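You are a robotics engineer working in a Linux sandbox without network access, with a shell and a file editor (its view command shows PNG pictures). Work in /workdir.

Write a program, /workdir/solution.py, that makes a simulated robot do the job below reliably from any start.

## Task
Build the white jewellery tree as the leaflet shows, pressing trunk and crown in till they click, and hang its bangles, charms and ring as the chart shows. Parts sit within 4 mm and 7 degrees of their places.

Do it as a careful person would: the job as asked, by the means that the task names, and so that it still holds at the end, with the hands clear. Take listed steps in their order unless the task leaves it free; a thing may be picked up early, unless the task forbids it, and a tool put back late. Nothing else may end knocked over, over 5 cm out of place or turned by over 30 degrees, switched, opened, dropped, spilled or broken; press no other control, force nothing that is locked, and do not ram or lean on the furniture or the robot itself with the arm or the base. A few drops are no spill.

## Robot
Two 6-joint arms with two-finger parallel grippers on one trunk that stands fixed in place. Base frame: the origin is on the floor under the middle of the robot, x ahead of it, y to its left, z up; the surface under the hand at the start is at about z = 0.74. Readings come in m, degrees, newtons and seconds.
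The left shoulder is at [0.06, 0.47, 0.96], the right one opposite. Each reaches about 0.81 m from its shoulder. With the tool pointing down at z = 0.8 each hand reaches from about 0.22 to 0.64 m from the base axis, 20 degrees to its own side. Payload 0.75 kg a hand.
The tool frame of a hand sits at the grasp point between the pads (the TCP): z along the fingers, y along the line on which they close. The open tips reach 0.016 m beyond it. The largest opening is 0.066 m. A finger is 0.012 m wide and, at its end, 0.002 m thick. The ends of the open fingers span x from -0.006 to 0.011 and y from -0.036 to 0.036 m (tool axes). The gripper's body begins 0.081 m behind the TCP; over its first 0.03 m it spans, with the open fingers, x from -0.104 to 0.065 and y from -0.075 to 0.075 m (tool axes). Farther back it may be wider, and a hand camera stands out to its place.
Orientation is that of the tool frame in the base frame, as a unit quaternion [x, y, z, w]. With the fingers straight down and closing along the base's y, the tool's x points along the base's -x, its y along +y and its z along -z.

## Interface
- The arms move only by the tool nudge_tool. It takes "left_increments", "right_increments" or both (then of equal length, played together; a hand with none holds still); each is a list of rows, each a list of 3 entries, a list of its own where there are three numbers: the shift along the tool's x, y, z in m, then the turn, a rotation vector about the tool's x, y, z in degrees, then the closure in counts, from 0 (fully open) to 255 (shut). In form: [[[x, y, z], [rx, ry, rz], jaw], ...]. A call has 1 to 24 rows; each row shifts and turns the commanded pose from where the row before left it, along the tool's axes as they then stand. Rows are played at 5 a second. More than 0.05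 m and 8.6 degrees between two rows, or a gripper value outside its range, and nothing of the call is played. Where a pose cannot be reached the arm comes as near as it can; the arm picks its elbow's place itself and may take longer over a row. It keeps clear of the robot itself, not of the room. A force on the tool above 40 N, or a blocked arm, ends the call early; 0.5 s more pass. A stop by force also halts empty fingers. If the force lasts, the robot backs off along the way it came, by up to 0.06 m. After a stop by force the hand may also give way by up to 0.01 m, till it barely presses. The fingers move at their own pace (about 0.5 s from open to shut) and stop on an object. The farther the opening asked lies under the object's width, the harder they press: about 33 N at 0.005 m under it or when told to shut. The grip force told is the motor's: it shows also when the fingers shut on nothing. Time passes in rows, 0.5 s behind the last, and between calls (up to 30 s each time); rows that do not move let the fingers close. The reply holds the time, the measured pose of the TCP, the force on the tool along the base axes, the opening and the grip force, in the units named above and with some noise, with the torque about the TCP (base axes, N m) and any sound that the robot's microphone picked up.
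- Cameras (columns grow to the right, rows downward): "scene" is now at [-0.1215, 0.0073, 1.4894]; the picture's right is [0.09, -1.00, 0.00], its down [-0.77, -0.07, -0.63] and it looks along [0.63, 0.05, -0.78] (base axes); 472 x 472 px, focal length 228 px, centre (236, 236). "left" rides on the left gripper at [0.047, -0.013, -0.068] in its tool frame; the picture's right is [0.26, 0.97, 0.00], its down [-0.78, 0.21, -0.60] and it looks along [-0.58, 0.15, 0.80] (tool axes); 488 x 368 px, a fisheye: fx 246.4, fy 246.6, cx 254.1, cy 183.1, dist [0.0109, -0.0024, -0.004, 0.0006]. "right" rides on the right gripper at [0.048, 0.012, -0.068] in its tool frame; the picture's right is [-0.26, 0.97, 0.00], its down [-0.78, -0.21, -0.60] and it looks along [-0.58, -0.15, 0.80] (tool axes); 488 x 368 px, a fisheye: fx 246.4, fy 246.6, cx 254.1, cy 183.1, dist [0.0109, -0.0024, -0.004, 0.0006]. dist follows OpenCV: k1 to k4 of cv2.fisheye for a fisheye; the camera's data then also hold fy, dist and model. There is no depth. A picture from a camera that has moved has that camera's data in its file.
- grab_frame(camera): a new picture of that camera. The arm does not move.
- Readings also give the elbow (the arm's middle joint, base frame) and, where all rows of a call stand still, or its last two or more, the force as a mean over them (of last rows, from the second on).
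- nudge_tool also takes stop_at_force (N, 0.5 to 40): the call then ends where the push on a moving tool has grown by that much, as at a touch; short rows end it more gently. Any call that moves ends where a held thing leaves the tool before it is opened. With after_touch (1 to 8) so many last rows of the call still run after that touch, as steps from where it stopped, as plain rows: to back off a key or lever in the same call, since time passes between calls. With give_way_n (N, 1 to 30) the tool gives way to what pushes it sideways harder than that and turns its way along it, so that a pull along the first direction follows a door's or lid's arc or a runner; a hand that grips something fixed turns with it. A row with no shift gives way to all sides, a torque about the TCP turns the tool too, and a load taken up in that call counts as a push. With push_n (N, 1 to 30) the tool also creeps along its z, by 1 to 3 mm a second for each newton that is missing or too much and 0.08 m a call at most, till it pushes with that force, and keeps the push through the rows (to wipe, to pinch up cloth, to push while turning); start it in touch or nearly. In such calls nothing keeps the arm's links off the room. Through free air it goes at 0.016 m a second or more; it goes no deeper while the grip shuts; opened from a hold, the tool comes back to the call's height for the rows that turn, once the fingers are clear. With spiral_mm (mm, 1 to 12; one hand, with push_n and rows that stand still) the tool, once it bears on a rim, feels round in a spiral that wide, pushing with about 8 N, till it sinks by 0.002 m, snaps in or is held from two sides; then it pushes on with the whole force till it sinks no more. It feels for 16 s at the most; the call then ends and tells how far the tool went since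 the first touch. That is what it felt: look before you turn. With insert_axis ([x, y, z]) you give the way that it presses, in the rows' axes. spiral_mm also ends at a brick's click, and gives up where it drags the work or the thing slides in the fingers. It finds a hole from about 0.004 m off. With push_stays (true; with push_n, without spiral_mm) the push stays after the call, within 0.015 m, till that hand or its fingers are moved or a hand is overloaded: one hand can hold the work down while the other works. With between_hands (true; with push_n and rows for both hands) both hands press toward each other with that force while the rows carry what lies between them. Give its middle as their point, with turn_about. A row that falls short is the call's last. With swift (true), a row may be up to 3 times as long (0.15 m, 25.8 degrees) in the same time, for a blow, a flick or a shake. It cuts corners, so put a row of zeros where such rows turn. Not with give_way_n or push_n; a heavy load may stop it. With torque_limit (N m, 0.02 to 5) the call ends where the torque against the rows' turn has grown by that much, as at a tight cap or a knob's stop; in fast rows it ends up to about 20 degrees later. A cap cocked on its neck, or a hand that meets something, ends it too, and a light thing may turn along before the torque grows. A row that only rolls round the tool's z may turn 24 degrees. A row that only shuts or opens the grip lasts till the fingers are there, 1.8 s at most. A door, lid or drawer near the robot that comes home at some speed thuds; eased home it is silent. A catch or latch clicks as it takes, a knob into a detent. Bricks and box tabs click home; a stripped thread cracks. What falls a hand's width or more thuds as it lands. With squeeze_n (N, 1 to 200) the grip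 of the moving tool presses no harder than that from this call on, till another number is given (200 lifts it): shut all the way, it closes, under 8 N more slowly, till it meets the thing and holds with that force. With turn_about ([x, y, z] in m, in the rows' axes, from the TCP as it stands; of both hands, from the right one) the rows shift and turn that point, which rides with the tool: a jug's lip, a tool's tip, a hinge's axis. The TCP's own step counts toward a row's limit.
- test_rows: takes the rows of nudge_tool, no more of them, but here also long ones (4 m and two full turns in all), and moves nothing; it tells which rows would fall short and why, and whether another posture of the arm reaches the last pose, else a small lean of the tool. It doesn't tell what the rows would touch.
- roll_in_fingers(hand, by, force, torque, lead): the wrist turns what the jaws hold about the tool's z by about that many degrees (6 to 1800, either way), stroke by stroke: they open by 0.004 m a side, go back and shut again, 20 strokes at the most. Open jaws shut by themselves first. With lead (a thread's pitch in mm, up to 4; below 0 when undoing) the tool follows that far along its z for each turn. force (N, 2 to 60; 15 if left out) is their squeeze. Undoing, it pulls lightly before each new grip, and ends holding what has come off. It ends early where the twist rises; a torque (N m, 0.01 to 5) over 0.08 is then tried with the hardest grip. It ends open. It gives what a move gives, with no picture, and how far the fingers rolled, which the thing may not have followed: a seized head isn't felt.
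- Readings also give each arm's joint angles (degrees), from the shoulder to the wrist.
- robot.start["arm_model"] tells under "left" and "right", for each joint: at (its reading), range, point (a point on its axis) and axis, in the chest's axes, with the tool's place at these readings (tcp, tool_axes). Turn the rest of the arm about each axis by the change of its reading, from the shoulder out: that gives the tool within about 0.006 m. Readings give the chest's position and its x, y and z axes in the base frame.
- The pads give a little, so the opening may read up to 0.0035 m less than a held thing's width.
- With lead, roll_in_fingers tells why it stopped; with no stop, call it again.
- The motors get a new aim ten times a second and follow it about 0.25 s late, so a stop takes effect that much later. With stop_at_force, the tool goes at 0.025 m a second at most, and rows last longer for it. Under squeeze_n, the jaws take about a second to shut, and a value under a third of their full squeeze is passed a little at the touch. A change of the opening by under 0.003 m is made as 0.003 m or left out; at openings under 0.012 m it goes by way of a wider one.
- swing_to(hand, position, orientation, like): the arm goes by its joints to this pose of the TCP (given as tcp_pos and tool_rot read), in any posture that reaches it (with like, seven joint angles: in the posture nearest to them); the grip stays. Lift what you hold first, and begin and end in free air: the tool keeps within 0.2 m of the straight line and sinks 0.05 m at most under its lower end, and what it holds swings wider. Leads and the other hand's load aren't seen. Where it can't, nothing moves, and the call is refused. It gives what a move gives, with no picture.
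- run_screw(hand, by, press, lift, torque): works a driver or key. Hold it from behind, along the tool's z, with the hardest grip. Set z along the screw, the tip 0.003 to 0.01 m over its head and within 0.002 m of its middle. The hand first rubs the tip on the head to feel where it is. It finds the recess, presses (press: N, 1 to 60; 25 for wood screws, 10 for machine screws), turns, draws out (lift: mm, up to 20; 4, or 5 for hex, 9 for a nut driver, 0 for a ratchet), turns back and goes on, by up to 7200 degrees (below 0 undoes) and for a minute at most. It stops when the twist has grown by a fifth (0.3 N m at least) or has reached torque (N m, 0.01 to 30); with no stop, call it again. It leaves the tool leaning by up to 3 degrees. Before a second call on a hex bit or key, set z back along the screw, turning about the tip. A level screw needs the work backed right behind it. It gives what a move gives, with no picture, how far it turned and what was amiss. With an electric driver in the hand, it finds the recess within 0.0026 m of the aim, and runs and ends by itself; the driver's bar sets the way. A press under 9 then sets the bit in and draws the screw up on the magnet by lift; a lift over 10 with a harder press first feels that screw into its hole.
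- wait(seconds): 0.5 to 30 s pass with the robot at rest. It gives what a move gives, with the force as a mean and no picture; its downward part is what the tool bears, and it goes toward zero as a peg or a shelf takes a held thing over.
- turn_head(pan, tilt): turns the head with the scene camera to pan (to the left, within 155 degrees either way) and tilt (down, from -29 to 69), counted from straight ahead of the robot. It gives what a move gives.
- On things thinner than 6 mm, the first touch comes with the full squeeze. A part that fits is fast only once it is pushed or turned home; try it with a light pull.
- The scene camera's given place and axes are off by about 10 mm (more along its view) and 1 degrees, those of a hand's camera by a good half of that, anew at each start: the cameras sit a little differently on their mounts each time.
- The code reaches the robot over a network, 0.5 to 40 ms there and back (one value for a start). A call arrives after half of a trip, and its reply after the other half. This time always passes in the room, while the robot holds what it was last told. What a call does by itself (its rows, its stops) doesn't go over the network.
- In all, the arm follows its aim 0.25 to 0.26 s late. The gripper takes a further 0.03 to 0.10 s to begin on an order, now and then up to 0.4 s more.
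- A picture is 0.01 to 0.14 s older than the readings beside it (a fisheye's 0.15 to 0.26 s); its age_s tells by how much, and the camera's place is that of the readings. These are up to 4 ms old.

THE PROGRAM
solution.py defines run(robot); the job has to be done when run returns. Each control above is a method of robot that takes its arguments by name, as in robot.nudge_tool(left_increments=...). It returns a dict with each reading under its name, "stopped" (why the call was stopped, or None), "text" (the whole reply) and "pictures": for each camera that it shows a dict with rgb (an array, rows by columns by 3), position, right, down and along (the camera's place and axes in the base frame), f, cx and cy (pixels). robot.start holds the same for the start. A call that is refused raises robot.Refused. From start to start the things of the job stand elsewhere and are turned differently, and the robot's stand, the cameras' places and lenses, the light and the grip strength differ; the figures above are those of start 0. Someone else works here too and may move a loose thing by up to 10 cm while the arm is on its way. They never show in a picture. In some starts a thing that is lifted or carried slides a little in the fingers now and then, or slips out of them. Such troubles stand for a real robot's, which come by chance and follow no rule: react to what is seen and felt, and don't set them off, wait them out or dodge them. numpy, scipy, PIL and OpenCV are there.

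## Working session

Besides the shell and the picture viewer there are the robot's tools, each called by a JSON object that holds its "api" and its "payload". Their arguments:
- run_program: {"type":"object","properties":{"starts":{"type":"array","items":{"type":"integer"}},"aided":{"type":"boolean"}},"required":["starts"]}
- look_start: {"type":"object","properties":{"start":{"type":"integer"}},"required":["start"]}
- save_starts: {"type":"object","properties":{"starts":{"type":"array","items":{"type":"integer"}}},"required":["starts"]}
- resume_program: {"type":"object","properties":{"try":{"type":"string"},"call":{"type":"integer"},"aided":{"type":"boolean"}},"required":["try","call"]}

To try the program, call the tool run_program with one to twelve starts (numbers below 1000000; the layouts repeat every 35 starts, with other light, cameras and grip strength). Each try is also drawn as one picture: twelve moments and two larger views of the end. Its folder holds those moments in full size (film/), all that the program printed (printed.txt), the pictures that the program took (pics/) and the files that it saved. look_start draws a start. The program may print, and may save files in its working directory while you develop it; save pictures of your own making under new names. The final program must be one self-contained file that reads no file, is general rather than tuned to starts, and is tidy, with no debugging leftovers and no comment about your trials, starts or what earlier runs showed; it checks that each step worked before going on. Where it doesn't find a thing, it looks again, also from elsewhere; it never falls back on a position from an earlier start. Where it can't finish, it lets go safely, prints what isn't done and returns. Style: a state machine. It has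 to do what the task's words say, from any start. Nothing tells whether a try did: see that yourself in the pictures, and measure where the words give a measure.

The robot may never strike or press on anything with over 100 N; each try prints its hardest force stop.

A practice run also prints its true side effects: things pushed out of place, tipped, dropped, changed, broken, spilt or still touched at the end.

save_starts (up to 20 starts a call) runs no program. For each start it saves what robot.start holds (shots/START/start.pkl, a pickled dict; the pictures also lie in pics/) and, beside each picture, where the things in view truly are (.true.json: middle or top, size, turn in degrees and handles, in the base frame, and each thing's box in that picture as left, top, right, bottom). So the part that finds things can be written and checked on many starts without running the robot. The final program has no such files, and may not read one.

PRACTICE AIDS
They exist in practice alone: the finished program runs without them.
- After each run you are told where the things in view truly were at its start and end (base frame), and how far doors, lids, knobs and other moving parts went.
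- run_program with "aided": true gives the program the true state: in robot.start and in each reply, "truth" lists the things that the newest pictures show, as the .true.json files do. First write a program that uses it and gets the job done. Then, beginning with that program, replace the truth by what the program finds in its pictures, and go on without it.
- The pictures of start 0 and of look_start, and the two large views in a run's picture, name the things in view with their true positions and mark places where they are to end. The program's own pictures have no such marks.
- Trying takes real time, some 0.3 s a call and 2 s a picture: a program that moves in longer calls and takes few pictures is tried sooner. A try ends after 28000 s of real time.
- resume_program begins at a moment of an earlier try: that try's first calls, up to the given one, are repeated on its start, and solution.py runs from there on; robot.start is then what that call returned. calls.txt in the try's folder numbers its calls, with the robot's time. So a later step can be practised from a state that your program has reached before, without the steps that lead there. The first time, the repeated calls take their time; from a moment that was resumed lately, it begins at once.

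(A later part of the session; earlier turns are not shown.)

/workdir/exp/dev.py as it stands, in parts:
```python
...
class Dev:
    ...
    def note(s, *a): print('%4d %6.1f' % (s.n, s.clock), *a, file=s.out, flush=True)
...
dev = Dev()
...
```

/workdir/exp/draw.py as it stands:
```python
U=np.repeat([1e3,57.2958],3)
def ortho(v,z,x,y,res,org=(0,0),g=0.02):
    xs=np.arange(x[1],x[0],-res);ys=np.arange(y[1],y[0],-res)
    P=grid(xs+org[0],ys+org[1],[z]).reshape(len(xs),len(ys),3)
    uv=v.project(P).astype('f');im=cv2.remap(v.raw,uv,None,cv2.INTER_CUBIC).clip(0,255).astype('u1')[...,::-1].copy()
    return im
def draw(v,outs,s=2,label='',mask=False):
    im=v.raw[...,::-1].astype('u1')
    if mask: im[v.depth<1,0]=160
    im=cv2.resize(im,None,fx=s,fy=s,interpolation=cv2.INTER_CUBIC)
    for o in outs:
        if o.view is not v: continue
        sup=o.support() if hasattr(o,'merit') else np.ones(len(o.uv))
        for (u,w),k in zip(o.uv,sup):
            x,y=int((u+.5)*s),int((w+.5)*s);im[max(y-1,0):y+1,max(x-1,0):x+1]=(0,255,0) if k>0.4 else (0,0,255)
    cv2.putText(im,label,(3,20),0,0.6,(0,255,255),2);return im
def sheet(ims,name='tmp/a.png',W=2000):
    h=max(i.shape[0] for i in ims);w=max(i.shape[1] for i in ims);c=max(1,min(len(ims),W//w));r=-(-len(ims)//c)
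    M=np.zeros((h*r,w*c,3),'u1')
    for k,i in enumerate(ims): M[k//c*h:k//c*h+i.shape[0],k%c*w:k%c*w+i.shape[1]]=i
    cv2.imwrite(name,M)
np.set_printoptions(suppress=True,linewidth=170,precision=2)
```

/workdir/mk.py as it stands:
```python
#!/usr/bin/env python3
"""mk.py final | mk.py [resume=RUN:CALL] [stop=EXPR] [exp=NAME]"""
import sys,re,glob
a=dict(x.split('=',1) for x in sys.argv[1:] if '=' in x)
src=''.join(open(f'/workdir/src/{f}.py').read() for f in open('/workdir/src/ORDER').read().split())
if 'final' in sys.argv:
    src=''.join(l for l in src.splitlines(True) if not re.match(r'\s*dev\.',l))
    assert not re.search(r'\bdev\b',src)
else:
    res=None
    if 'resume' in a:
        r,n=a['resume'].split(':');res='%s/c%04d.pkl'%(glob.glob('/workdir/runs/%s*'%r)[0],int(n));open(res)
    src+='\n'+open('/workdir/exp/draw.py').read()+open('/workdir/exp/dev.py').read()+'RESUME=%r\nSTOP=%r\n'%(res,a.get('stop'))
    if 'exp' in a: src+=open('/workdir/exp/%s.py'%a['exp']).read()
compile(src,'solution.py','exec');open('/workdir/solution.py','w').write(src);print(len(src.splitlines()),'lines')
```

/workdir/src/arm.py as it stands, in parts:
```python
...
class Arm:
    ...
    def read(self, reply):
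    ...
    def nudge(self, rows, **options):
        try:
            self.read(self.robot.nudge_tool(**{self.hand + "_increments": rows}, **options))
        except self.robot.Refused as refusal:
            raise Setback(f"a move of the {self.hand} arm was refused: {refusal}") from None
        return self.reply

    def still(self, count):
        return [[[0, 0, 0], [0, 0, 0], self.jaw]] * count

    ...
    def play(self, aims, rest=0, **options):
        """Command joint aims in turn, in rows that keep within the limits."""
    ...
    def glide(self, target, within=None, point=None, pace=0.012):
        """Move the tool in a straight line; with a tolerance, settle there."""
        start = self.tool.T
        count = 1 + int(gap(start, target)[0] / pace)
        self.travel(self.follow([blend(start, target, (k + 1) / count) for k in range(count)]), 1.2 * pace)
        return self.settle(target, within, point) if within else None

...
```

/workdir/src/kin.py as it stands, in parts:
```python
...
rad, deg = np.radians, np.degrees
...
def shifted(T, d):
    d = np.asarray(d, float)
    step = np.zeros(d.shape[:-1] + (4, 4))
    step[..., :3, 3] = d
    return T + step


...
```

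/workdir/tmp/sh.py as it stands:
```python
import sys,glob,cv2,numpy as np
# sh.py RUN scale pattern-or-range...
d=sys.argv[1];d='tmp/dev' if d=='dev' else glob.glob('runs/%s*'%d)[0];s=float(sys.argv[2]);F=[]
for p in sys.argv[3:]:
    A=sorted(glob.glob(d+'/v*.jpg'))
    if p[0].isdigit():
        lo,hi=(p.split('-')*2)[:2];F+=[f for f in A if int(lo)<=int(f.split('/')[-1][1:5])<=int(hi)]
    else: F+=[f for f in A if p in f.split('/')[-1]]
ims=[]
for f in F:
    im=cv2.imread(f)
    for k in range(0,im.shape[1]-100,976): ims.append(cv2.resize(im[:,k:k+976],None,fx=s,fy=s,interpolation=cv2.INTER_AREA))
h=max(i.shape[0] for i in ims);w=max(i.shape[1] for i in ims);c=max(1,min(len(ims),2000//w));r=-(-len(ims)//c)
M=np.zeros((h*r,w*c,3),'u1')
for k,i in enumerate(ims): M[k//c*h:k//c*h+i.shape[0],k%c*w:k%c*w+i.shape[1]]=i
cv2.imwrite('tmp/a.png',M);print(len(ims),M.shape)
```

{"api": "run_program", "payload": {"starts": [13,6], "aided": true}}

```text
start 13: the program ran to its end; ended at 117 s after 86 calls; force stops 0; side effects: jt trunk long is still touched; picture: runs/009_start13/film.png
truly, at the start (base frame, m): long bough middle [0.391, 0.231, 0.789], turned 90.0 degrees; purple resin bangle middle [0.625, -0.265, 0.783], turned 0.0 degrees; long bough middle [0.438, 0.231, 0.789], turned 90.0 degrees; teal resin bangle middle [0.625, -0.317, 0.783], turned 0.0 degrees; medium bough middle [0.485, 0.222, 0.789], turned 90.0 degrees; red resin bangle middle [0.625, -0.369, 0.783], turned 0.0 degrees; medium bough middle [0.532, 0.222, 0.789], turned 90.0 degrees; yellow resin bangle middle [0.533, -0.265, 0.783], turned 0.0 degrees; short bough middle [0.578, 0.213, 0.79], turned 90.0 degrees; blue resin bangle middle [0.533, -0.317,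 0.783], turned 0.0 degrees; short bough middle [0.625, 0.213, 0.79], turned 90.0 degrees; orange resin bangle middle [0.533, -0.369, 0.783], turned 0.0 degrees; heart hoop charm middle [0.443, -0.35, 0.781], turned 0.0 degrees; square hoop charm middle [0.443, -0.395, 0.781], turned 0.0 degrees; green resin ring middle [0.632, -0.149, 0.756], turned -97.0 degrees; long trunk piece middle [0.39, 0.08, 0.804], turned -90.0 degrees
truly, at the end (base frame, m): long bough middle [0.391, 0.231, 0.789], turned 90.0 degrees; purple resin bangle middle [0.625, -0.265, 0.783], turned 0.0 degrees; long bough middle [0.438, 0.231, 0.789], turned 90.0 degrees; teal resin bangle middle [0.625, -0.317, 0.783], turned 0.0 degrees; medium bough middle [0.485, 0.222, 0.789], turned 90.0 degrees; red resin bangle middle [0.625, -0.369, 0.783], turned 0.0 degrees; medium bough middle [0.532, 0.222, 0.789], turned 90.0 degrees; yellow resin bangle middle [0.533, -0.265, 0.783], turned 0.0 degrees; short bough middle [0.578, 0.213, 0.79], turned 90.0 degrees; short bough middle [0.625, 0.213, 0.79], turned 90.0 degrees; ring spur middle [0.683, 0.151, 0.77], turned 174.0 degrees; green resin ring middle [0.632, -0.149, 0.756], turned -97.0 degrees; long trunk piece middle [0.559, -0.049, 0.828], turned -90.0 degrees; medium trunk piece middle [0.39, -0.03, 0.797], turned -90.0 degrees; short trunk piece middle [0.39, -0.135, 0.789], turned -90.0 degrees; tree crown middle [0.4, -0.255, 0.817], turned -90.0 degrees

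start 6: the program ran to its end; ended at 125 s after 88 calls; force stops 0; side effects: jt trunk long is still touched; picture: runs/009_start6/film.png
truly, at the start (base frame, m): long bough middle [0.341, 0.331, 0.789], turned 90.0 degrees; purple resin bangle middle [0.575, -0.165, 0.783], turned 0.0 degrees; long bough middle [0.388, 0.331, 0.789], turned 90.0 degrees; teal resin bangle middle [0.575, -0.217, 0.783], turned 0.0 degrees; medium bough middle [0.435, 0.322, 0.789], turned 90.0 degrees; red resin bangle middle [0.575, -0.269, 0.783], turned 0.0 degrees; medium bough middle [0.482, 0.322, 0.789], turned 90.0 degrees; yellow resin bangle middle [0.483, -0.165, 0.783], turned 0.0 degrees; short bough middle [0.528, 0.313, 0.79], turned 90.0 degrees; blue resin bangle middle [0.483, -0.217, 0.783], turned 0.0 degrees; short bough middle [0.575, 0.313, 0.79], turned 90.0 degrees; orange resin bangle middle [0.483, -0.269, 0.783], turned 0.0 degrees; heart hoop charm middle [0.393, -0.25, 0.781], turned 0.0 degrees; square hoop charm middle [0.393, -0.295, 0.781], turned 0.0 degrees; ring spur middle [0.405, 0.214, 0.781], turned 129.0 degrees; green resin ring middle [0.371, -0.367, 0.745], turned -152.0 degrees
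truly, at the end (base frame, m): long bough middle [0.341, 0.331, 0.789], turned 90.0 degrees; purple resin bangle middle [0.575, -0.165, 0.783], turned 0.0 degrees; long bough middle [0.388, 0.331, 0.789], turned 90.0 degrees; teal resin bangle middle [0.575, -0.217, 0.783], turned 0.0 degrees; medium bough middle [0.435, 0.322, 0.789], turned 90.0 degrees; red resin bangle middle [0.575, -0.269, 0.783], turned 0.0 degrees; medium bough middle [0.482, 0.322, 0.789], turned 90.0 degrees; yellow resin bangle middle [0.483, -0.165, 0.783], turned 0.0 degrees; short bough middle [0.528, 0.313, 0.79], turned 90.0 degrees; blue resin bangle middle [0.483, -0.217, 0.783], turned 0.0 degrees; short bough middle [0.575, 0.313, 0.79], turned 90.0 degrees; orange resin bangle middle [0.483, -0.269, 0.783], turned 0.0 degrees; heart hoop charm middle [0.393, -0.25, 0.781], turned 0.0 degrees; square hoop charm middle [0.393, -0.295, 0.781], turned 0.0 degrees; ring spur middle [0.405, 0.214, 0.781], turned 129.0 degrees; long trunk piece middle [0.508, 0.052, 0.827], turned -90.0 degrees
```

```bash
cd /workdir; cut -c1-190 runs/009_start13/out.txt; grep -E "tray|mount|at \[|grip|end|right \[|left \[" runs/009_start6/out.txt | cut -c1-250; python3 tmp/sh.py 009_start13 0.5 50-90
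```

```text
   0    0.0 REPLY {'arm_model': {'left': {'at': [27.35, 10.22, 0.0, 83.46, 0.07, 87.07, 27.21], 'range': [[-175.0, 175.0], [-104.0, 70.0], [0.0, 0.0], [2.0, 178.0], [-175.0, 175.0], [-105.0,
   0    0.0 ===== BEGIN  wall 0 cpu 0
   3    7.0 tray [502.5  -76.35 740.  ]
  10   15.2 mount True [-6.32  2.76  3.27  0.05 -0.3  -0.17]
  18   24.4 mount True [ 1.47  5.5  -6.69  0.51 -0.02 -0.44]
  19   27.1 ===== SURVEY  wall 23 cpu 3
  21   31.2 locate camera blur 18.4 share 0.71 w 333 True [ 14.36 -23.12   2.57  -1.55  -0.07   0.92] [0.84 0.57 0.3  0.1  0.14 0.05]
  24   37.4 locate camera blur 2.9 share 0.75 w 276 True [ 1.35 -0.45  0.01  0.48 -0.85 -0.27] [0.46 0.54 0.21 0.1  0.09 0.05]
  26   39.6 locate camera blur 1.2 share 0.75 w 403 True [-0.95  0.33  0.39  0.04  0.24 -0.09] [0.28 0.32 0.14 0.05 0.06 0.04]
  28   44.4 locate camera blur 1.3 share 0.75 w 352 True [-0.41 -0.65  0.21  0.06 -0.08  0.13] [0.37 0.3  0.15 0.08 0.08 0.03]
  30   48.1 locate camera blur 1.0 share 0.83 w 329 True [-0.01 -1.2  -0.21 -0.24 -0.07  0.03] [0.33 0.28 0.18 0.07 0.06 0.03]
  32   50.9 locate camera blur 1.0 share 0.65 w 397 True [-0.09  0.27  0.51  0.06 -0.06  0.05] [0.26 0.37 0.15 0.07 0.06 0.03]
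  32   50.9 left [1.01 1.01 0.98] [  1.33 -26.06   0.36  -0.06  -0.16  -0.02] [ 0.06  0.55 -0.33 -0.24  1.47 -0.55] [-0.21 -0.14  0.28  0.01 -0.    0.05] [ 0.01 -0.05 -0.03  0.13 -0.15  0.  
  35   57.8 locate camera blur 17.2 share 0.74 w 330 True [-3.19 24.69  2.03 -1.25 -0.92  1.49] [0.75 0.7  0.31 0.11 0.13 0.04]
  37   60.1 locate camera blur 1.6 share 0.69 w 286 True [ 0.72 -0.54  0.11 -0.19  0.3   0.13] [0.39 0.44 0.23 0.09 0.09 0.05]
  39   63.1 locate camera blur 1.9 share 0.73 w 152 True [-0.44  1.79  0.44 -0.06 -0.17  0.02] [0.57 0.49 0.32 0.11 0.15 0.05]
  41   65.5 locate camera blur 1.1 share 0.70 w 350 True [ 0.4  -0.04  1.19  0.04  0.01 -0.  ] [0.31 0.29 0.18 0.07 0.08 0.03]
  43   70.1 locate camera blur 1.6 share 0.79 w 346 True [-1.44  0.27  0.23 -0.19  0.12  0.19] [0.31 0.31 0.16 0.08 0.05 0.03]
  45   73.0 locate camera blur 1.2 share 0.69 w 494 True [-0.03  0.04 -0.58  0.05  0.06  0.17] [0.24 0.25 0.13 0.04 0.05 0.05]
  45   73.0 right [0.96 1.01 1.03] [ -4.46 -25.85   0.03   0.1    0.16   0.1 ] [ 0.29  0.02 -0.11 -1.3  -0.6   2.7 ] [ 0.13 -0.   -0.29 -0.05 -0.04  0.06] [ 0.06  0.    0.   -0.   -0.24  0.0
  46   76.6 ===== CHOOSE  wall 64 cpu 4
  46   76.6 ===== PICK long trunk wall 64 cpu 4
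  49   84.0 locate camera blur 1.2 share 0.68 w 179 True [-0.8   1.78 -1.    0.35  0.27  0.16] [0.32 0.29 0.3  0.08 0.07 0.04]
  49   84.0 locate long trunk blur 5.9 share 0.70 w 170 True [-0.28 -0.04  0.61  0.67 -1.12  0.81] [0.48 0.22 0.19 0.17 0.36 0.38]
  50   85.6 settle right 0 [ 7.27 -3.36 -0.37  0.36  0.36 -0.29] lead [-0.28  0.38 -0.13  0.05 -0.83  0.44] [-1.  1. -1.]
  51   86.5 settle right 1 [-0.39 -1.41  0.12 -0.15  0.07 -0.03] lead [-0.17  0.37 -0.08  0.24 -0.29  0.23] [-1.  1. -1.]
  52   86.5 locate camera blur 0.5 share 0.68 w 135 True [-0.11 -0.47  0.26 -0.03  0.04  0.03] [0.29 0.25 0.27 0.07 0.07 0.04]
  52   86.5 locate long trunk blur 2.3 share 0.68 w 184 True [ 0.21 -0.15 -0.14 -0.12  0.15 -0.18] [0.4  0.2  0.16 0.14 0.29 0.3 ]
  53   87.7 settle right 0 [ 0.14  0.73 -0.25  0.07  0.23 -0.09] lead [-0.02  0.6  -0.66  0.72 -0.05 -0.44] [-1.  1. -1.]
  54   88.8 grip 0.0203 0.022 33.1
  55   90.9 ===== INSPECT long trunk wall 79 cpu 5
  57   91.6 locate camera blur 0.6 share 0.78 w 119 True [ 0.02 -0.13  0.05 -0.06 -0.04 -0.08] [0.35 0.37 0.34 0.08 0.08 0.04]
  57   91.6 locate long trunk blur 7.4 share 0.63 w 132 True [ 0.86  0.21 -0.33  0.25  0.22 -0.16] [0.31 0.17 0.07 0.19 0.32 0.3 ]
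  57   91.6 ===== BRING long trunk wall 81 cpu 5
  57   91.6 place [0.22] [[ 47.22  43.58  82.77 -95.69  26.22 109.66]]
  60  100.8 ===== INSERT long trunk wall 91 cpu 5
  61  100.8 locate camera blur 0.9 share 0.85 w 102 True [-0.91 -1.89 -0.55  0.27 -0.25 -0.39] [0.52 0.35 0.33 0.1  0.09 0.07]
  62  100.8 locate camera blur 1.2 share 0.84 w 230 True [-0.01  0.73  0.34  0.    0.01  0.04] [0.26 0.18 0.16 0.04 0.06 0.05]
  62  100.8 locate long trunk blur 1.1 share 0.66 w 203 True [-0.57 -0.44 -0.08 -0.35  0.48 -0.49] [0.18 0.12 0.07 0.13 0.15 0.18]
  62  100.8 at [-0.82 -0.89 11.7  -0.28  0.79 -0.89]
  62  100.8 settle right 0 [ 0.82  0.89 -4.7   0.17 -0.48  0.54] lead [-0.14  0.97 -0.02  0.14 -0.   -0.5 ] [-1.  1.  1.]
  63  102.0 settle right 1 [ 1.    2.01  3.58  0.68 -0.5   0.22] lead [-0.2   0.68  0.04 -0.66 -0.3   0.48] [-1.  1.  1.]
  64  102.9 settle right 2 [ 0.01 -0.69  0.84  0.51  0.06  0.3 ] lead [ 0.17  0.63  0.04 -0.64  0.1   0.53] [1. 1. 1.]
  65  103.8 settle right 3 [ 0.28 -2.67 -0.58  0.34  0.28  0.31] lead [ 0.12  0.68 -0.03  0.21  0.43 -0.35] [1. 1. 1.]
  66  104.7 settle right 4 [0.68 0.49 0.66 0.6  0.13 0.63] lead [-0.22  0.67 -0.06 -0.24  0.15 -0.  ] [-1.  1.  1.]
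  67  105.6 settle right 5 [-0.58 -0.04 -0.42  0.51  0.36  0.59] lead [-0.33  0.67 -0.09  0.14 -0.17 -0.39] [-1.  1.  1.]
  69  106.3 locate camera blur 0.6 share 0.86 w 101 True [ 0.42  1.11  0.82 -0.4   0.2   0.22] [0.49 0.32 0.29 0.09 0.09 0.07]
  70  106.3 locate camera blur 0.1 share 0.72 w 230 True [ 0.09  0.29  0.26 -0.05  0.01  0.06] [0.19 0.13 0.13 0.03 0.04 0.04]
  70  106.3 locate long trunk blur 1.1 share 0.69 w 204 True [-0.34 -0.03  0.14 -0.08  0.3   0.22] [0.17 0.12 0.07 0.12 0.15 0.18]
  70  106.3 at [ 2.07 -0.03  9.38 -0.69 -0.67 -0.8 ]
  70  106.3 settle right 0 [-2.08  0.03 -6.38  0.42  0.41  0.49] lead [-0.15  0.63 -0.06  0.17  0.03 -0.37] [-1.  1.  1.]
  71  107.4 settle right 1 [-0.84 -1.   -2.1   0.02 -0.14 -0.09] lead [-0.22  0.57  0.44 -0.56 -0.12  0.55] [-1.  1.  1.]
  72  108.3 settle right 2 [ 0.93  0.22  1.35 -0.08 -0.2  -0.1 ] lead [-0.23  0.57  0.14  0.12 -0.08 -0.28] [-1.  1.  1.]
  73  109.2 settle right 3 [ 1.06  0.69  0.67  0.07 -0.02 -0.07] lead [ 0.04  0.63  0.01 -0.26 -0.04  0.17] [1. 1. 1.]
  74  110.1 settle right 4 [ 1.56  1.01  1.27  0.07 -0.11 -0.01] lead [-0.27  0.63 -0.01 -1.28 -0.2   1.15] [-1.  1.  1.]
  75  111.0 settle right 5 [ 0.01 -0.02  0.62 -0.16 -0.03 -0.08] lead [-0.24  0.56  0.09 -1.58 -0.05  1.36] [-1.  1.  1.]
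  77  111.7 locate camera blur 0.5 share 0.88 w 138 True [-0.22 -0.36  0.17 -0.1  -0.01 -0.07] [0.46 0.28 0.25 0.08 0.08 0.06]
  78  111.7 locate camera blur 0.1 share 0.76 w 224 True [ 0.01  0.14  0.22 -0.04  0.01  0.04] [0.15 0.11 0.11 0.03 0.03 0.03]
  78  111.7 locate long trunk blur 1.1 share 0.69 w 196 True [ 0.16  0.05 -0.05  0.05 -0.03 -0.  ] [0.18 0.12 0.07 0.12 0.17 0.18]
  78  111.7 at [ 0.57 -0.25  2.17  0.24 -0.02  0.03]
  78  111.7 settle right 0 [-0.57  0.24 -0.17 -0.15  0.01 -0.02] lead [-0.24  0.56  0.08 -1.59 -0.05  1.36] [-1.  1.  1.]
  79  112.8 settle right 1 [-1.29 -0.55 -0.92 -0.18  0.19 -0.18] lead [ 0.11  0.56  0.05 -0.5   0.06  0.43] [1. 1. 1.]
  80  113.7 settle right 2 [-0.18 -1.72  0.35 -0.31  0.01 -0.13] lead [ 0.19  0.43  0.16  0.04  0.31 -0.32] [1. 1. 1.]
  81  114.6 settle right 3 [ 0.38  0.26  0.67  0.21  0.2  -0.05] lead [ 0.17  0.41  0.1   0.11  0.38 -0.08] [1. 1. 1.]
  82  115.5 settle right 4 [-0.13  1.59  0.44  0.25  0.28  0.24] lead [ 0.14  0.41  0.08 -0.33  0.07  0.47] [1. 1. 1.]
  83  116.4 settle right 5 [-0.25  0.13 -0.23 -0.02  0.33  0.28] lead [ 0.1   0.41  0.08 -0.3  -0.17  0.23] [1. 1. 1.]
  85  117.1 locate camera blur 0.5 share 0.88 w 137 True [ 0.12  0.02 -0.2  -0.06  0.13  0.07] [0.45 0.27 0.24 0.08 0.08 0.06]
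  86  117.1 locate camera blur 0.1 share 0.79 w 220 True [-0.   -0.07  0.12 -0.03  0.02  0.02] [0.14 0.1  0.09 0.02 0.03 0.02]
  86  117.1 locate long trunk blur 0.2 share 0.68 w 196 True [-0.04 -0.02  0.03 -0.02 -0.    0.03] [0.13 0.08 0.05 0.09 0.12 0.13]
  86  117.1 at [-0.21 -0.    2.56  0.06 -0.56 -0.38]
  86  117.1 ===== VERIFY long trunk wall 116 cpu 6
  86  117.1 end wall 116 cpu 6
   3    6.6 tray [454.65  59.53 740.  ]
  10   14.2 mount True [ 0.07  2.11 -2.17  0.1   0.19  0.14]
  18   23.5 mount True [ 0.41 -5.95 14.88 -0.23 -0.01  0.66]
  32   48.8 left [0.96 1.   1.04] [-3.2   7.42 -0.48  0.1  -0.05 -0.24] [ 0.68  0.48 -0.67 -2.92  0.    2.64] [-0.15 -0.15  0.18 -0.03  0.02  0.05] [ 0.03 -0.    0.03  0.19 -0.19 -0.02]
  47   80.1 right [0.98 1.   1.02] [ 0.04  7.35  0.2   0.24  0.07 -0.13] [-0.38  0.23 -0.33  1.82  0.34  2.67] [ 0.01  0.45  0.18  0.07  0.08 -0.01] [ 0.06  0.14 -0.03 -0.06 -0.05  0.02]
  55   95.9 grip 0.0199 0.022 33.1
  64  108.8 at [-0.98  2.39  5.28  1.65  0.35 -1.24]
  72  114.3 at [ 1.91 -2.34 12.18 -0.72 -0.53  0.06]
  80  119.8 at [ 0.37 -1.55  5.38 -0.35 -0.12 -0.3 ]
  88  125.4 at [-0.71  1.02  1.83  0.05 -0.53  0.29]
  88  125.4 end wall 130 cpu 8
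20 (1840, 1952, 3)
```

View /workdir/tmp/a.png

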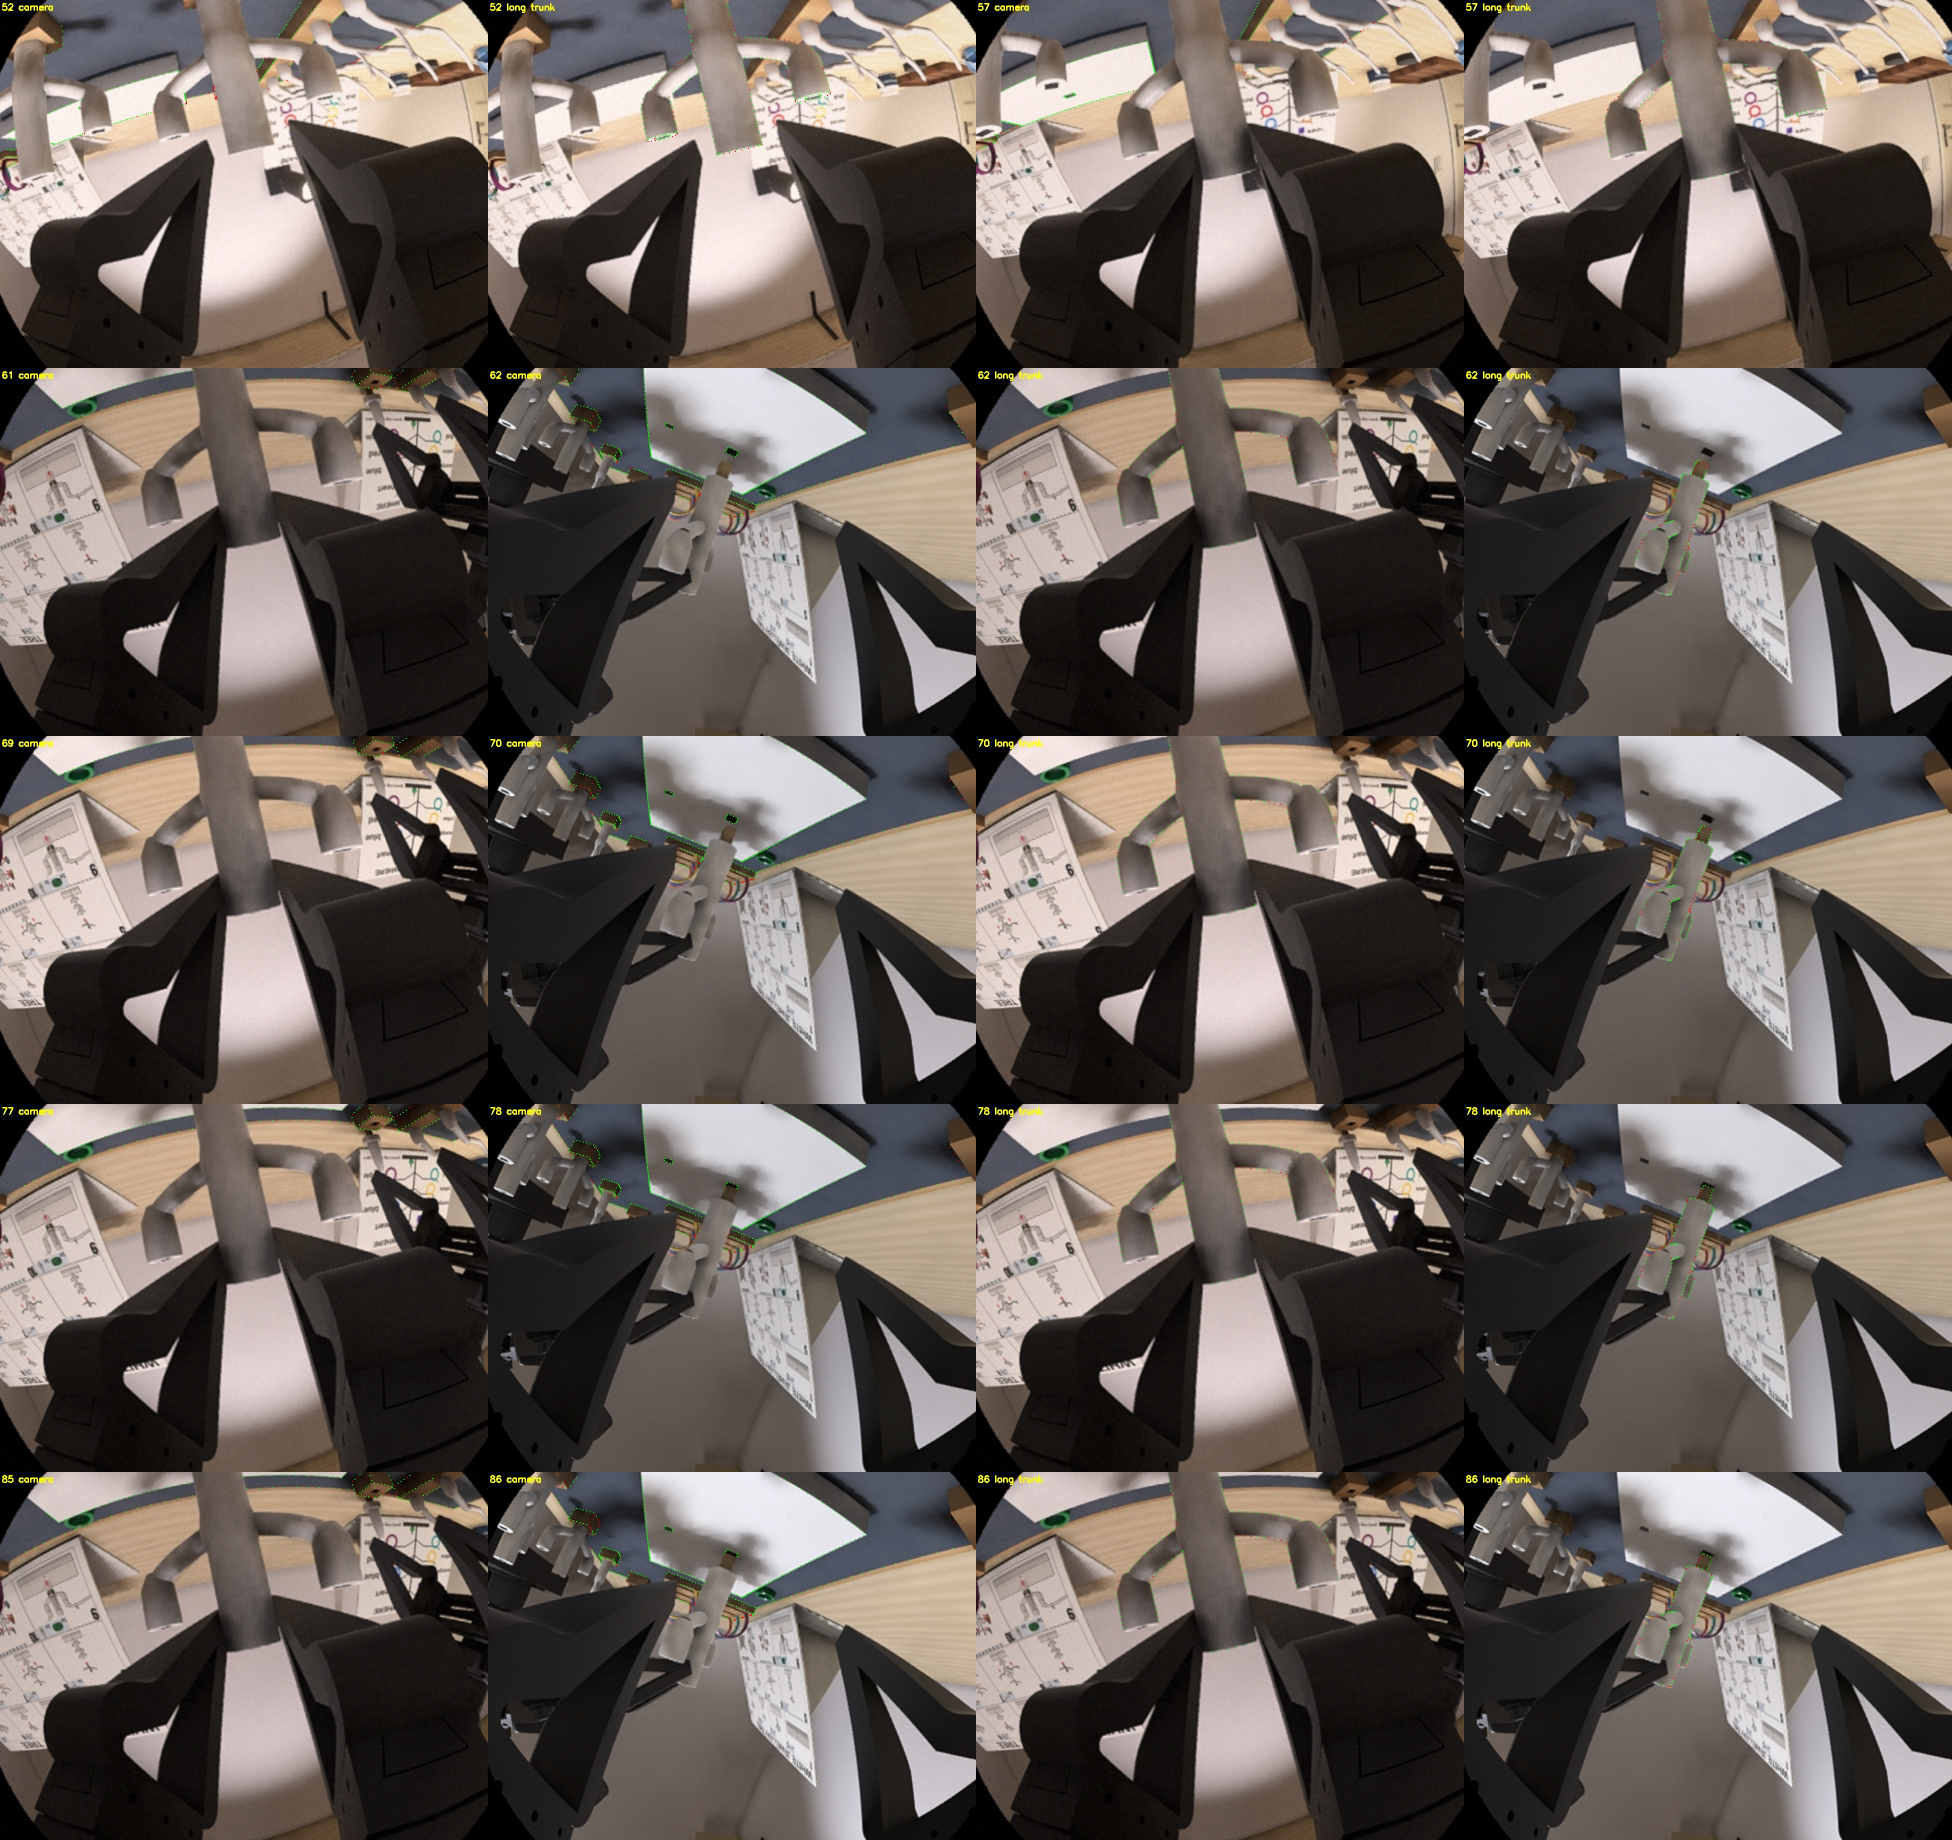

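```bash
cd /workdir; cat > exp/e6.py <<'E'
def experiment(job):
    arm=job.arm;sc=job.scene
    arm.read(dev.robot.start);dev.note('resumed',deg(arm.q-arm.aim))
    arm.glide(shifted(arm.tool.T,[0,0,.04]));arm.glide(shifted(arm.tool.T,[0,0,-.015]))
    a0=arm.aim.copy()
    def sh(t): dev.note('%-8s'%t,'aim',deg(arm.aim-a0),'q',deg(arm.q-a0))
    def waits(n):
        for i in range(n): arm.read(dev.robot.wait(seconds=0.5));sh('w')
    sh('0');waits(12)
    r=dev.robot.test_rows(right_increments=arm.still(1));dev.note(r.keys())
    for i in range(4): arm.nudge(arm.still(1));sh('still')
    for s in (1,1,1,1,-1,-1,-1,-1,1):
        arm.play([arm.aim+s*rad([.15,.15,.15,.3,.3,.3])]);sh('step');waits(3)
    for s in (1,-1):
        arm.play(np.linspace(arm.aim,arm.aim+s*rad([1,1,1,1,1,1]),11)[1:]);sh('ramp');waits(4)
    for amp in (1,1):
        a=arm.aim.copy();D=rad([.6,0,0,1.2,1.2,1.2])
        arm.play([a+D*(-1)**(k//2)*(1-k//2/6) for k in range(14)]);sh('dither');waits(3)
E
./mk.py resume=009_start13:86 exp=e6
```

```text
1950 lines
```

{"api": "resume_program", "payload": {"try": "009_start13", "call": 86}}

```text
start 13: the program ran to its end; ended at 194 s after 73 calls; force stops 0; side effects: jt trunk long is still touched; picture: runs/010_start13/film.png
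truly, at the start (base frame, m): long bough middle [0.391, 0.231, 0.789], turned 90.0 degrees; purple resin bangle middle [0.625, -0.265, 0.783], turned 0.0 degrees; long bough middle [0.438, 0.231, 0.789], turned 90.0 degrees; teal resin bangle middle [0.625, -0.317, 0.783], turned 0.0 degrees; medium bough middle [0.485, 0.222, 0.789], turned 90.0 degrees; red resin bangle middle [0.625, -0.369, 0.783], turned 0.0 degrees; medium bough middle [0.532, 0.222, 0.789], turned 90.0 degrees; yellow resin bangle middle [0.533, -0.265, 0.783], turned 0.0 degrees; short bough middle [0.578, 0.213, 0.79], turned 90.0 degrees; blue resin bangle middle [0.533, -0.317, 0.783], turned 0.0 degrees; short bough middle [0.625, 0.213, 0.79], turned 90.0 degrees; orange resin bangle middle [0.533, -0.369, 0.783], turned 0.0 degrees; heart hoop charm middle [0.443, -0.35, 0.781], turned 0.0 degrees; square hoop charm middle [0.443, -0.395, 0.781], turned 0.0 degrees; green resin ring middle [0.632, -0.149, 0.756], turned -97.0 degrees; long trunk piece middle [0.39, 0.08, 0.804], turned -90.0 degrees
truly, at the end (base frame, m): long bough middle [0.391, 0.231, 0.789], turned 90.0 degrees; purple resin bangle middle [0.625, -0.265, 0.783], turned 0.0 degrees; long bough middle [0.438, 0.231, 0.789], turned 90.0 degrees; teal resin bangle middle [0.625, -0.317, 0.783], turned 0.0 degrees; medium bough middle [0.485, 0.222, 0.789], turned 90.0 degrees; red resin bangle middle [0.625, -0.369, 0.783], turned 0.0 degrees; medium bough middle [0.532, 0.222, 0.789], turned 90.0 degrees; yellow resin bangle middle [0.533, -0.265, 0.783], turned 0.0 degrees; short bough middle [0.578, 0.213, 0.79], turned 90.0 degrees; short bough middle [0.625, 0.213, 0.79], turned 90.0 degrees; ring spur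 middle [0.683, 0.151, 0.77], turned 174.0 degrees; green resin ring middle [0.632, -0.149, 0.756], turned -97.0 degrees; long trunk piece middle [0.553, -0.054, 0.831], turned -90.0 degrees; medium trunk piece middle [0.39, -0.03, 0.797], turned -90.0 degrees; short trunk piece middle [0.39, -0.135, 0.789], turned -90.0 degrees; tree crown middle [0.4, -0.255, 0.817], turned -90.0 degrees
```

```bash
cd /workdir; cut -c1-150 runs/010*/out.txt
```

```text
  86  117.2 REPLY {'arm_model': {'left': {'at': [27.35, 10.22, 0.0, 83.46, 0.07, 87.07, 27.21], 'range': [[-175.0, 175.0], [-104.0, 70.0], [0.0, 0.0],
  86  117.2 resumed [-0.11 -0.44 -0.02  0.32  0.16 -0.22]
  88  120.0 0        aim [0. 0. 0. 0. 0. 0.] q [-0.08 -0.78 -0.25  0.16 -0.03  0.03]
  89  121.0 w        aim [0. 0. 0. 0. 0. 0.] q [-0.08 -0.78 -0.19  0.12 -0.04  0.02]
  90  122.0 w        aim [0. 0. 0. 0. 0. 0.] q [-0.08 -0.78 -0.13  0.13 -0.01  0.01]
  91  123.0 w        aim [0. 0. 0. 0. 0. 0.] q [-0.09 -0.77 -0.09  0.12 -0.11  0.  ]
  92  124.0 w        aim [0. 0. 0. 0. 0. 0.] q [-0.08 -0.77 -0.06  0.13 -0.1   0.02]
  93  125.0 w        aim [0. 0. 0. 0. 0. 0.] q [-0.08 -0.77 -0.02  0.11 -0.12 -0.  ]
  94  126.0 w        aim [0. 0. 0. 0. 0. 0.] q [-0.09 -0.76  0.01  0.12 -0.11  0.  ]
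  95  127.0 w        aim [0. 0. 0. 0. 0. 0.] q [-0.08 -0.77  0.07  0.12 -0.11 -0.01]
  96  128.0 w        aim [0. 0. 0. 0. 0. 0.] q [-0.09 -0.65  0.    0.12 -0.11  0.02]
  97  129.0 w        aim [0. 0. 0. 0. 0. 0.] q [-0.09 -0.65  0.02  0.12 -0.11  0.02]
  98  130.0 w        aim [0. 0. 0. 0. 0. 0.] q [-0.09 -0.64  0.05  0.12 -0.09  0.01]
  99  131.0 w        aim [0. 0. 0. 0. 0. 0.] q [ 0.03 -0.57  0.02  0.11  0.08  0.01]
 100  132.0 w        aim [0. 0. 0. 0. 0. 0.] q [ 0.03 -0.56  0.03  0.12  0.07  0.01]
 101  132.0 dict_keys(['stopped', 'text', 'every row is in reach', 'pictures'])
 102  132.7 still    aim [0. 0. 0. 0. 0. 0.] q [ 0.02 -0.56  0.04  0.12  0.07  0.01]
 103  133.4 still    aim [0. 0. 0. 0. 0. 0.] q [ 0.03 -0.55  0.07  0.14  0.1   0.03]
 104  134.1 still    aim [0. 0. 0. 0. 0. 0.] q [ 0.02 -0.54  0.08  0.13  0.07  0.  ]
 105  134.8 still    aim [0. 0. 0. 0. 0. 0.] q [ 0.02 -0.55  0.11  0.12  0.07  0.01]
 106  135.6 step     aim [0.15 0.15 0.15 0.3  0.3  0.3 ] q [ 0.04 -0.55  0.12  0.21  0.36  0.31]
 107  136.6 w        aim [0.15 0.15 0.15 0.3  0.3  0.3 ] q [ 0.05 -0.55  0.15  0.33  0.4   0.32]
 108  137.6 w        aim [0.15 0.15 0.15 0.3  0.3  0.3 ] q [ 0.07 -0.54  0.18  0.34  0.39  0.33]
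 109  138.6 w        aim [0.15 0.15 0.15 0.3  0.3  0.3 ] q [ 0.07 -0.54  0.21  0.33  0.36  0.3 ]
 110  139.4 step     aim [0.3 0.3 0.3 0.6 0.6 0.6] q [ 0.09 -0.53  0.24 -0.05  0.35  1.01]
 111  140.4 w        aim [0.3 0.3 0.3 0.6 0.6 0.6] q [ 0.09 -0.53  0.35  1.03  0.33  0.39]
 112  141.4 w        aim [0.3 0.3 0.3 0.6 0.6 0.6] q [ 0.09 -0.41  0.26  0.99  0.33  0.38]
 113  142.4 w        aim [0.3 0.3 0.3 0.6 0.6 0.6] q [ 0.18 -0.35  0.27  0.99  0.46  0.4 ]
 114  143.1 step     aim [0.45 0.45 0.45 0.9  0.9  0.9 ] q [ 0.38 -0.25  0.36  0.94  0.89  1.03]
 115  144.1 w        aim [0.45 0.45 0.45 0.9  0.9  0.9 ] q [ 0.4  -0.12  0.28  0.91  0.93  1.12]
 116  145.1 w        aim [0.45 0.45 0.45 0.9  0.9  0.9 ] q [ 0.4  -0.1   0.3   0.93  0.9   1.12]
 117  146.1 w        aim [0.45 0.45 0.45 0.9  0.9  0.9 ] q [ 0.42 -0.1   0.33  0.93  0.95  1.13]
 118  146.8 step     aim [0.6 0.6 0.6 1.2 1.2 1.2] q [ 0.42 -0.1   0.46  1.21  0.96  1.09]
 119  147.8 w        aim [0.6 0.6 0.6 1.2 1.2 1.2] q [ 0.43 -0.1   0.51  1.74  0.92  0.62]
 120  148.8 w        aim [0.6 0.6 0.6 1.2 1.2 1.2] q [ 0.44 -0.09  0.53  1.74  0.91  0.63]
 121  149.8 w        aim [0.6 0.6 0.6 1.2 1.2 1.2] q [ 0.44 -0.09  0.54  1.73  0.93  0.61]
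 122  150.5 step     aim [0.45 0.45 0.45 0.9  0.9  0.9 ] q [ 0.43 -0.08  0.53  1.44  0.84  0.63]
 123  151.5 w        aim [0.45 0.45 0.45 0.9  0.9  0.9 ] q [ 0.44 -0.08  0.55  1.21  0.79  0.71]
 124  152.5 w        aim [0.45 0.45 0.45 0.9  0.9  0.9 ] q [ 0.44 -0.08  0.56  1.2   0.81  0.69]
 125  153.5 w        aim [0.45 0.45 0.45 0.9  0.9  0.9 ] q [ 0.44 -0.08  0.57  1.22  0.79  0.7 ]
 126  154.4 step     aim [0.3 0.3 0.3 0.6 0.6 0.6] q [ 0.44 -0.07  0.52  1.12  0.51  0.38]
 127  155.4 w        aim [0.3 0.3 0.3 0.6 0.6 0.6] q [ 0.41 -0.06  0.51  1.14  0.51  0.21]
 128  156.4 w        aim [0.3 0.3 0.3 0.6 0.6 0.6] q [ 0.41 -0.07  0.49  1.16  0.52  0.23]
 129  157.4 w        aim [0.3 0.3 0.3 0.6 0.6 0.6] q [ 0.4  -0.07  0.52  1.17  0.46  0.24]
 130  158.2 step     aim [0.15 0.15 0.15 0.3  0.3  0.3 ] q [ 0.38 -0.06  0.51  0.74  0.39  0.03]
 131  159.2 w        aim [0.15 0.15 0.15 0.3  0.3  0.3 ] q [ 0.24  0.    0.41  0.61  0.25 -0.02]
 132  160.2 w        aim [0.15 0.15 0.15 0.3  0.3  0.3 ] q [ 0.25  0.11  0.29  0.59  0.29 -0.01]
 133  161.2 w        aim [0.15 0.15 0.15 0.3  0.3  0.3 ] q [0.24 0.11 0.28 0.6  0.27 0.  ]
 134  161.9 step     aim [0. 0. 0. 0. 0. 0.] q [ 0.19  0.1   0.28  0.2   0.1  -0.1 ]
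 135  162.9 w        aim [0. 0. 0. 0. 0. 0.] q [ 0.16  0.11  0.24  0.05  0.04 -0.06]
 136  163.9 w        aim [0. 0. 0. 0. 0. 0.] q [ 0.16  0.11  0.23  0.05  0.05 -0.07]
 137  164.9 w        aim [0. 0. 0. 0. 0. 0.] q [ 0.16  0.11  0.22  0.05  0.05 -0.07]
 138  165.6 step     aim [0.15 0.15 0.15 0.3  0.3  0.3 ] q [ 0.15  0.11  0.2   0.4   0.24 -0.01]
 139  166.6 w        aim [0.15 0.15 0.15 0.3  0.3  0.3 ] q [0.15 0.11 0.19 0.42 0.26 0.02]
 140  167.6 w        aim [0.15 0.15 0.15 0.3  0.3  0.3 ] q [0.16 0.11 0.2  0.42 0.31 0.02]
 141  168.6 w        aim [0.15 0.15 0.15 0.3  0.3  0.3 ] q [0.16 0.11 0.2  0.42 0.31 0.02]
 142  171.1 ramp     aim [1.15 1.15 1.15 1.3  1.3  1.3 ] q [0.92 0.59 0.75 1.11 1.07 1.7 ]
 143  172.1 w        aim [1.15 1.15 1.15 1.3  1.3  1.3 ] q [0.92 0.59 0.83 1.1  1.07 1.71]
 144  173.1 w        aim [1.15 1.15 1.15 1.3  1.3  1.3 ] q [1.02 0.7  0.76 0.93 1.27 1.73]
 145  174.1 w        aim [1.15 1.15 1.15 1.3  1.3  1.3 ] q [1.02 0.7  0.77 0.91 1.28 1.81]
 146  175.1 w        aim [1.15 1.15 1.15 1.3  1.3  1.3 ] q [1.03 0.7  0.78 0.81 1.26 1.81]
 147  177.7 ramp     aim [0.15 0.15 0.15 0.3  0.3  0.3 ] q [ 0.37  0.67  0.49  0.89  0.47 -0.21]
 148  178.7 w        aim [0.15 0.15 0.15 0.3  0.3  0.3 ] q [ 0.36  0.67  0.44  0.92  0.45 -0.28]
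 149  179.7 w        aim [0.15 0.15 0.15 0.3  0.3  0.3 ] q [ 0.36  0.67  0.39  0.93  0.43 -0.27]
 150  180.7 w        aim [0.15 0.15 0.15 0.3  0.3  0.3 ] q [ 0.36  0.67  0.35  0.92  0.49 -0.27]
 151  181.7 w        aim [0.15 0.15 0.15 0.3  0.3  0.3 ] q [ 0.35  0.67  0.29  0.91  0.47 -0.29]
 152  185.0 dither   aim [0.15 0.15 0.15 0.3  0.3  0.3 ] q [ 0.21  0.58  0.25  1.41  0.41 -0.81]
 153  186.0 w        aim [0.15 0.15 0.15 0.3  0.3  0.3 ] q [ 0.21  0.58  0.2   1.42  0.43 -0.79]
 154  187.0 w        aim [0.15 0.15 0.15 0.3  0.3  0.3 ] q [ 0.21  0.58  0.14  1.42  0.41 -0.79]
 155  188.0 w        aim [0.15 0.15 0.15 0.3  0.3  0.3 ] q [ 0.21  0.58  0.12  1.18  0.39 -0.32]
 156  191.3 dither   aim [0.15 0.15 0.15 0.3  0.3  0.3 ] q [ 0.19  0.58  0.11  0.5   0.19 -0.01]
 157  192.3 w        aim [0.15 0.15 0.15 0.3  0.3  0.3 ] q [ 0.19  0.58  0.11  0.5   0.19 -0.01]
 158  193.3 w        aim [0.15 0.15 0.15 0.3  0.3  0.3 ] q [ 0.19  0.58  0.11  0.5   0.19 -0.01]
 159  194.3 w        aim [0.15 0.15 0.15 0.3  0.3  0.3 ] q [ 0.19  0.58  0.1   0.5   0.2  -0.01]
 159  194.3 end wall 177 cpu 1
```

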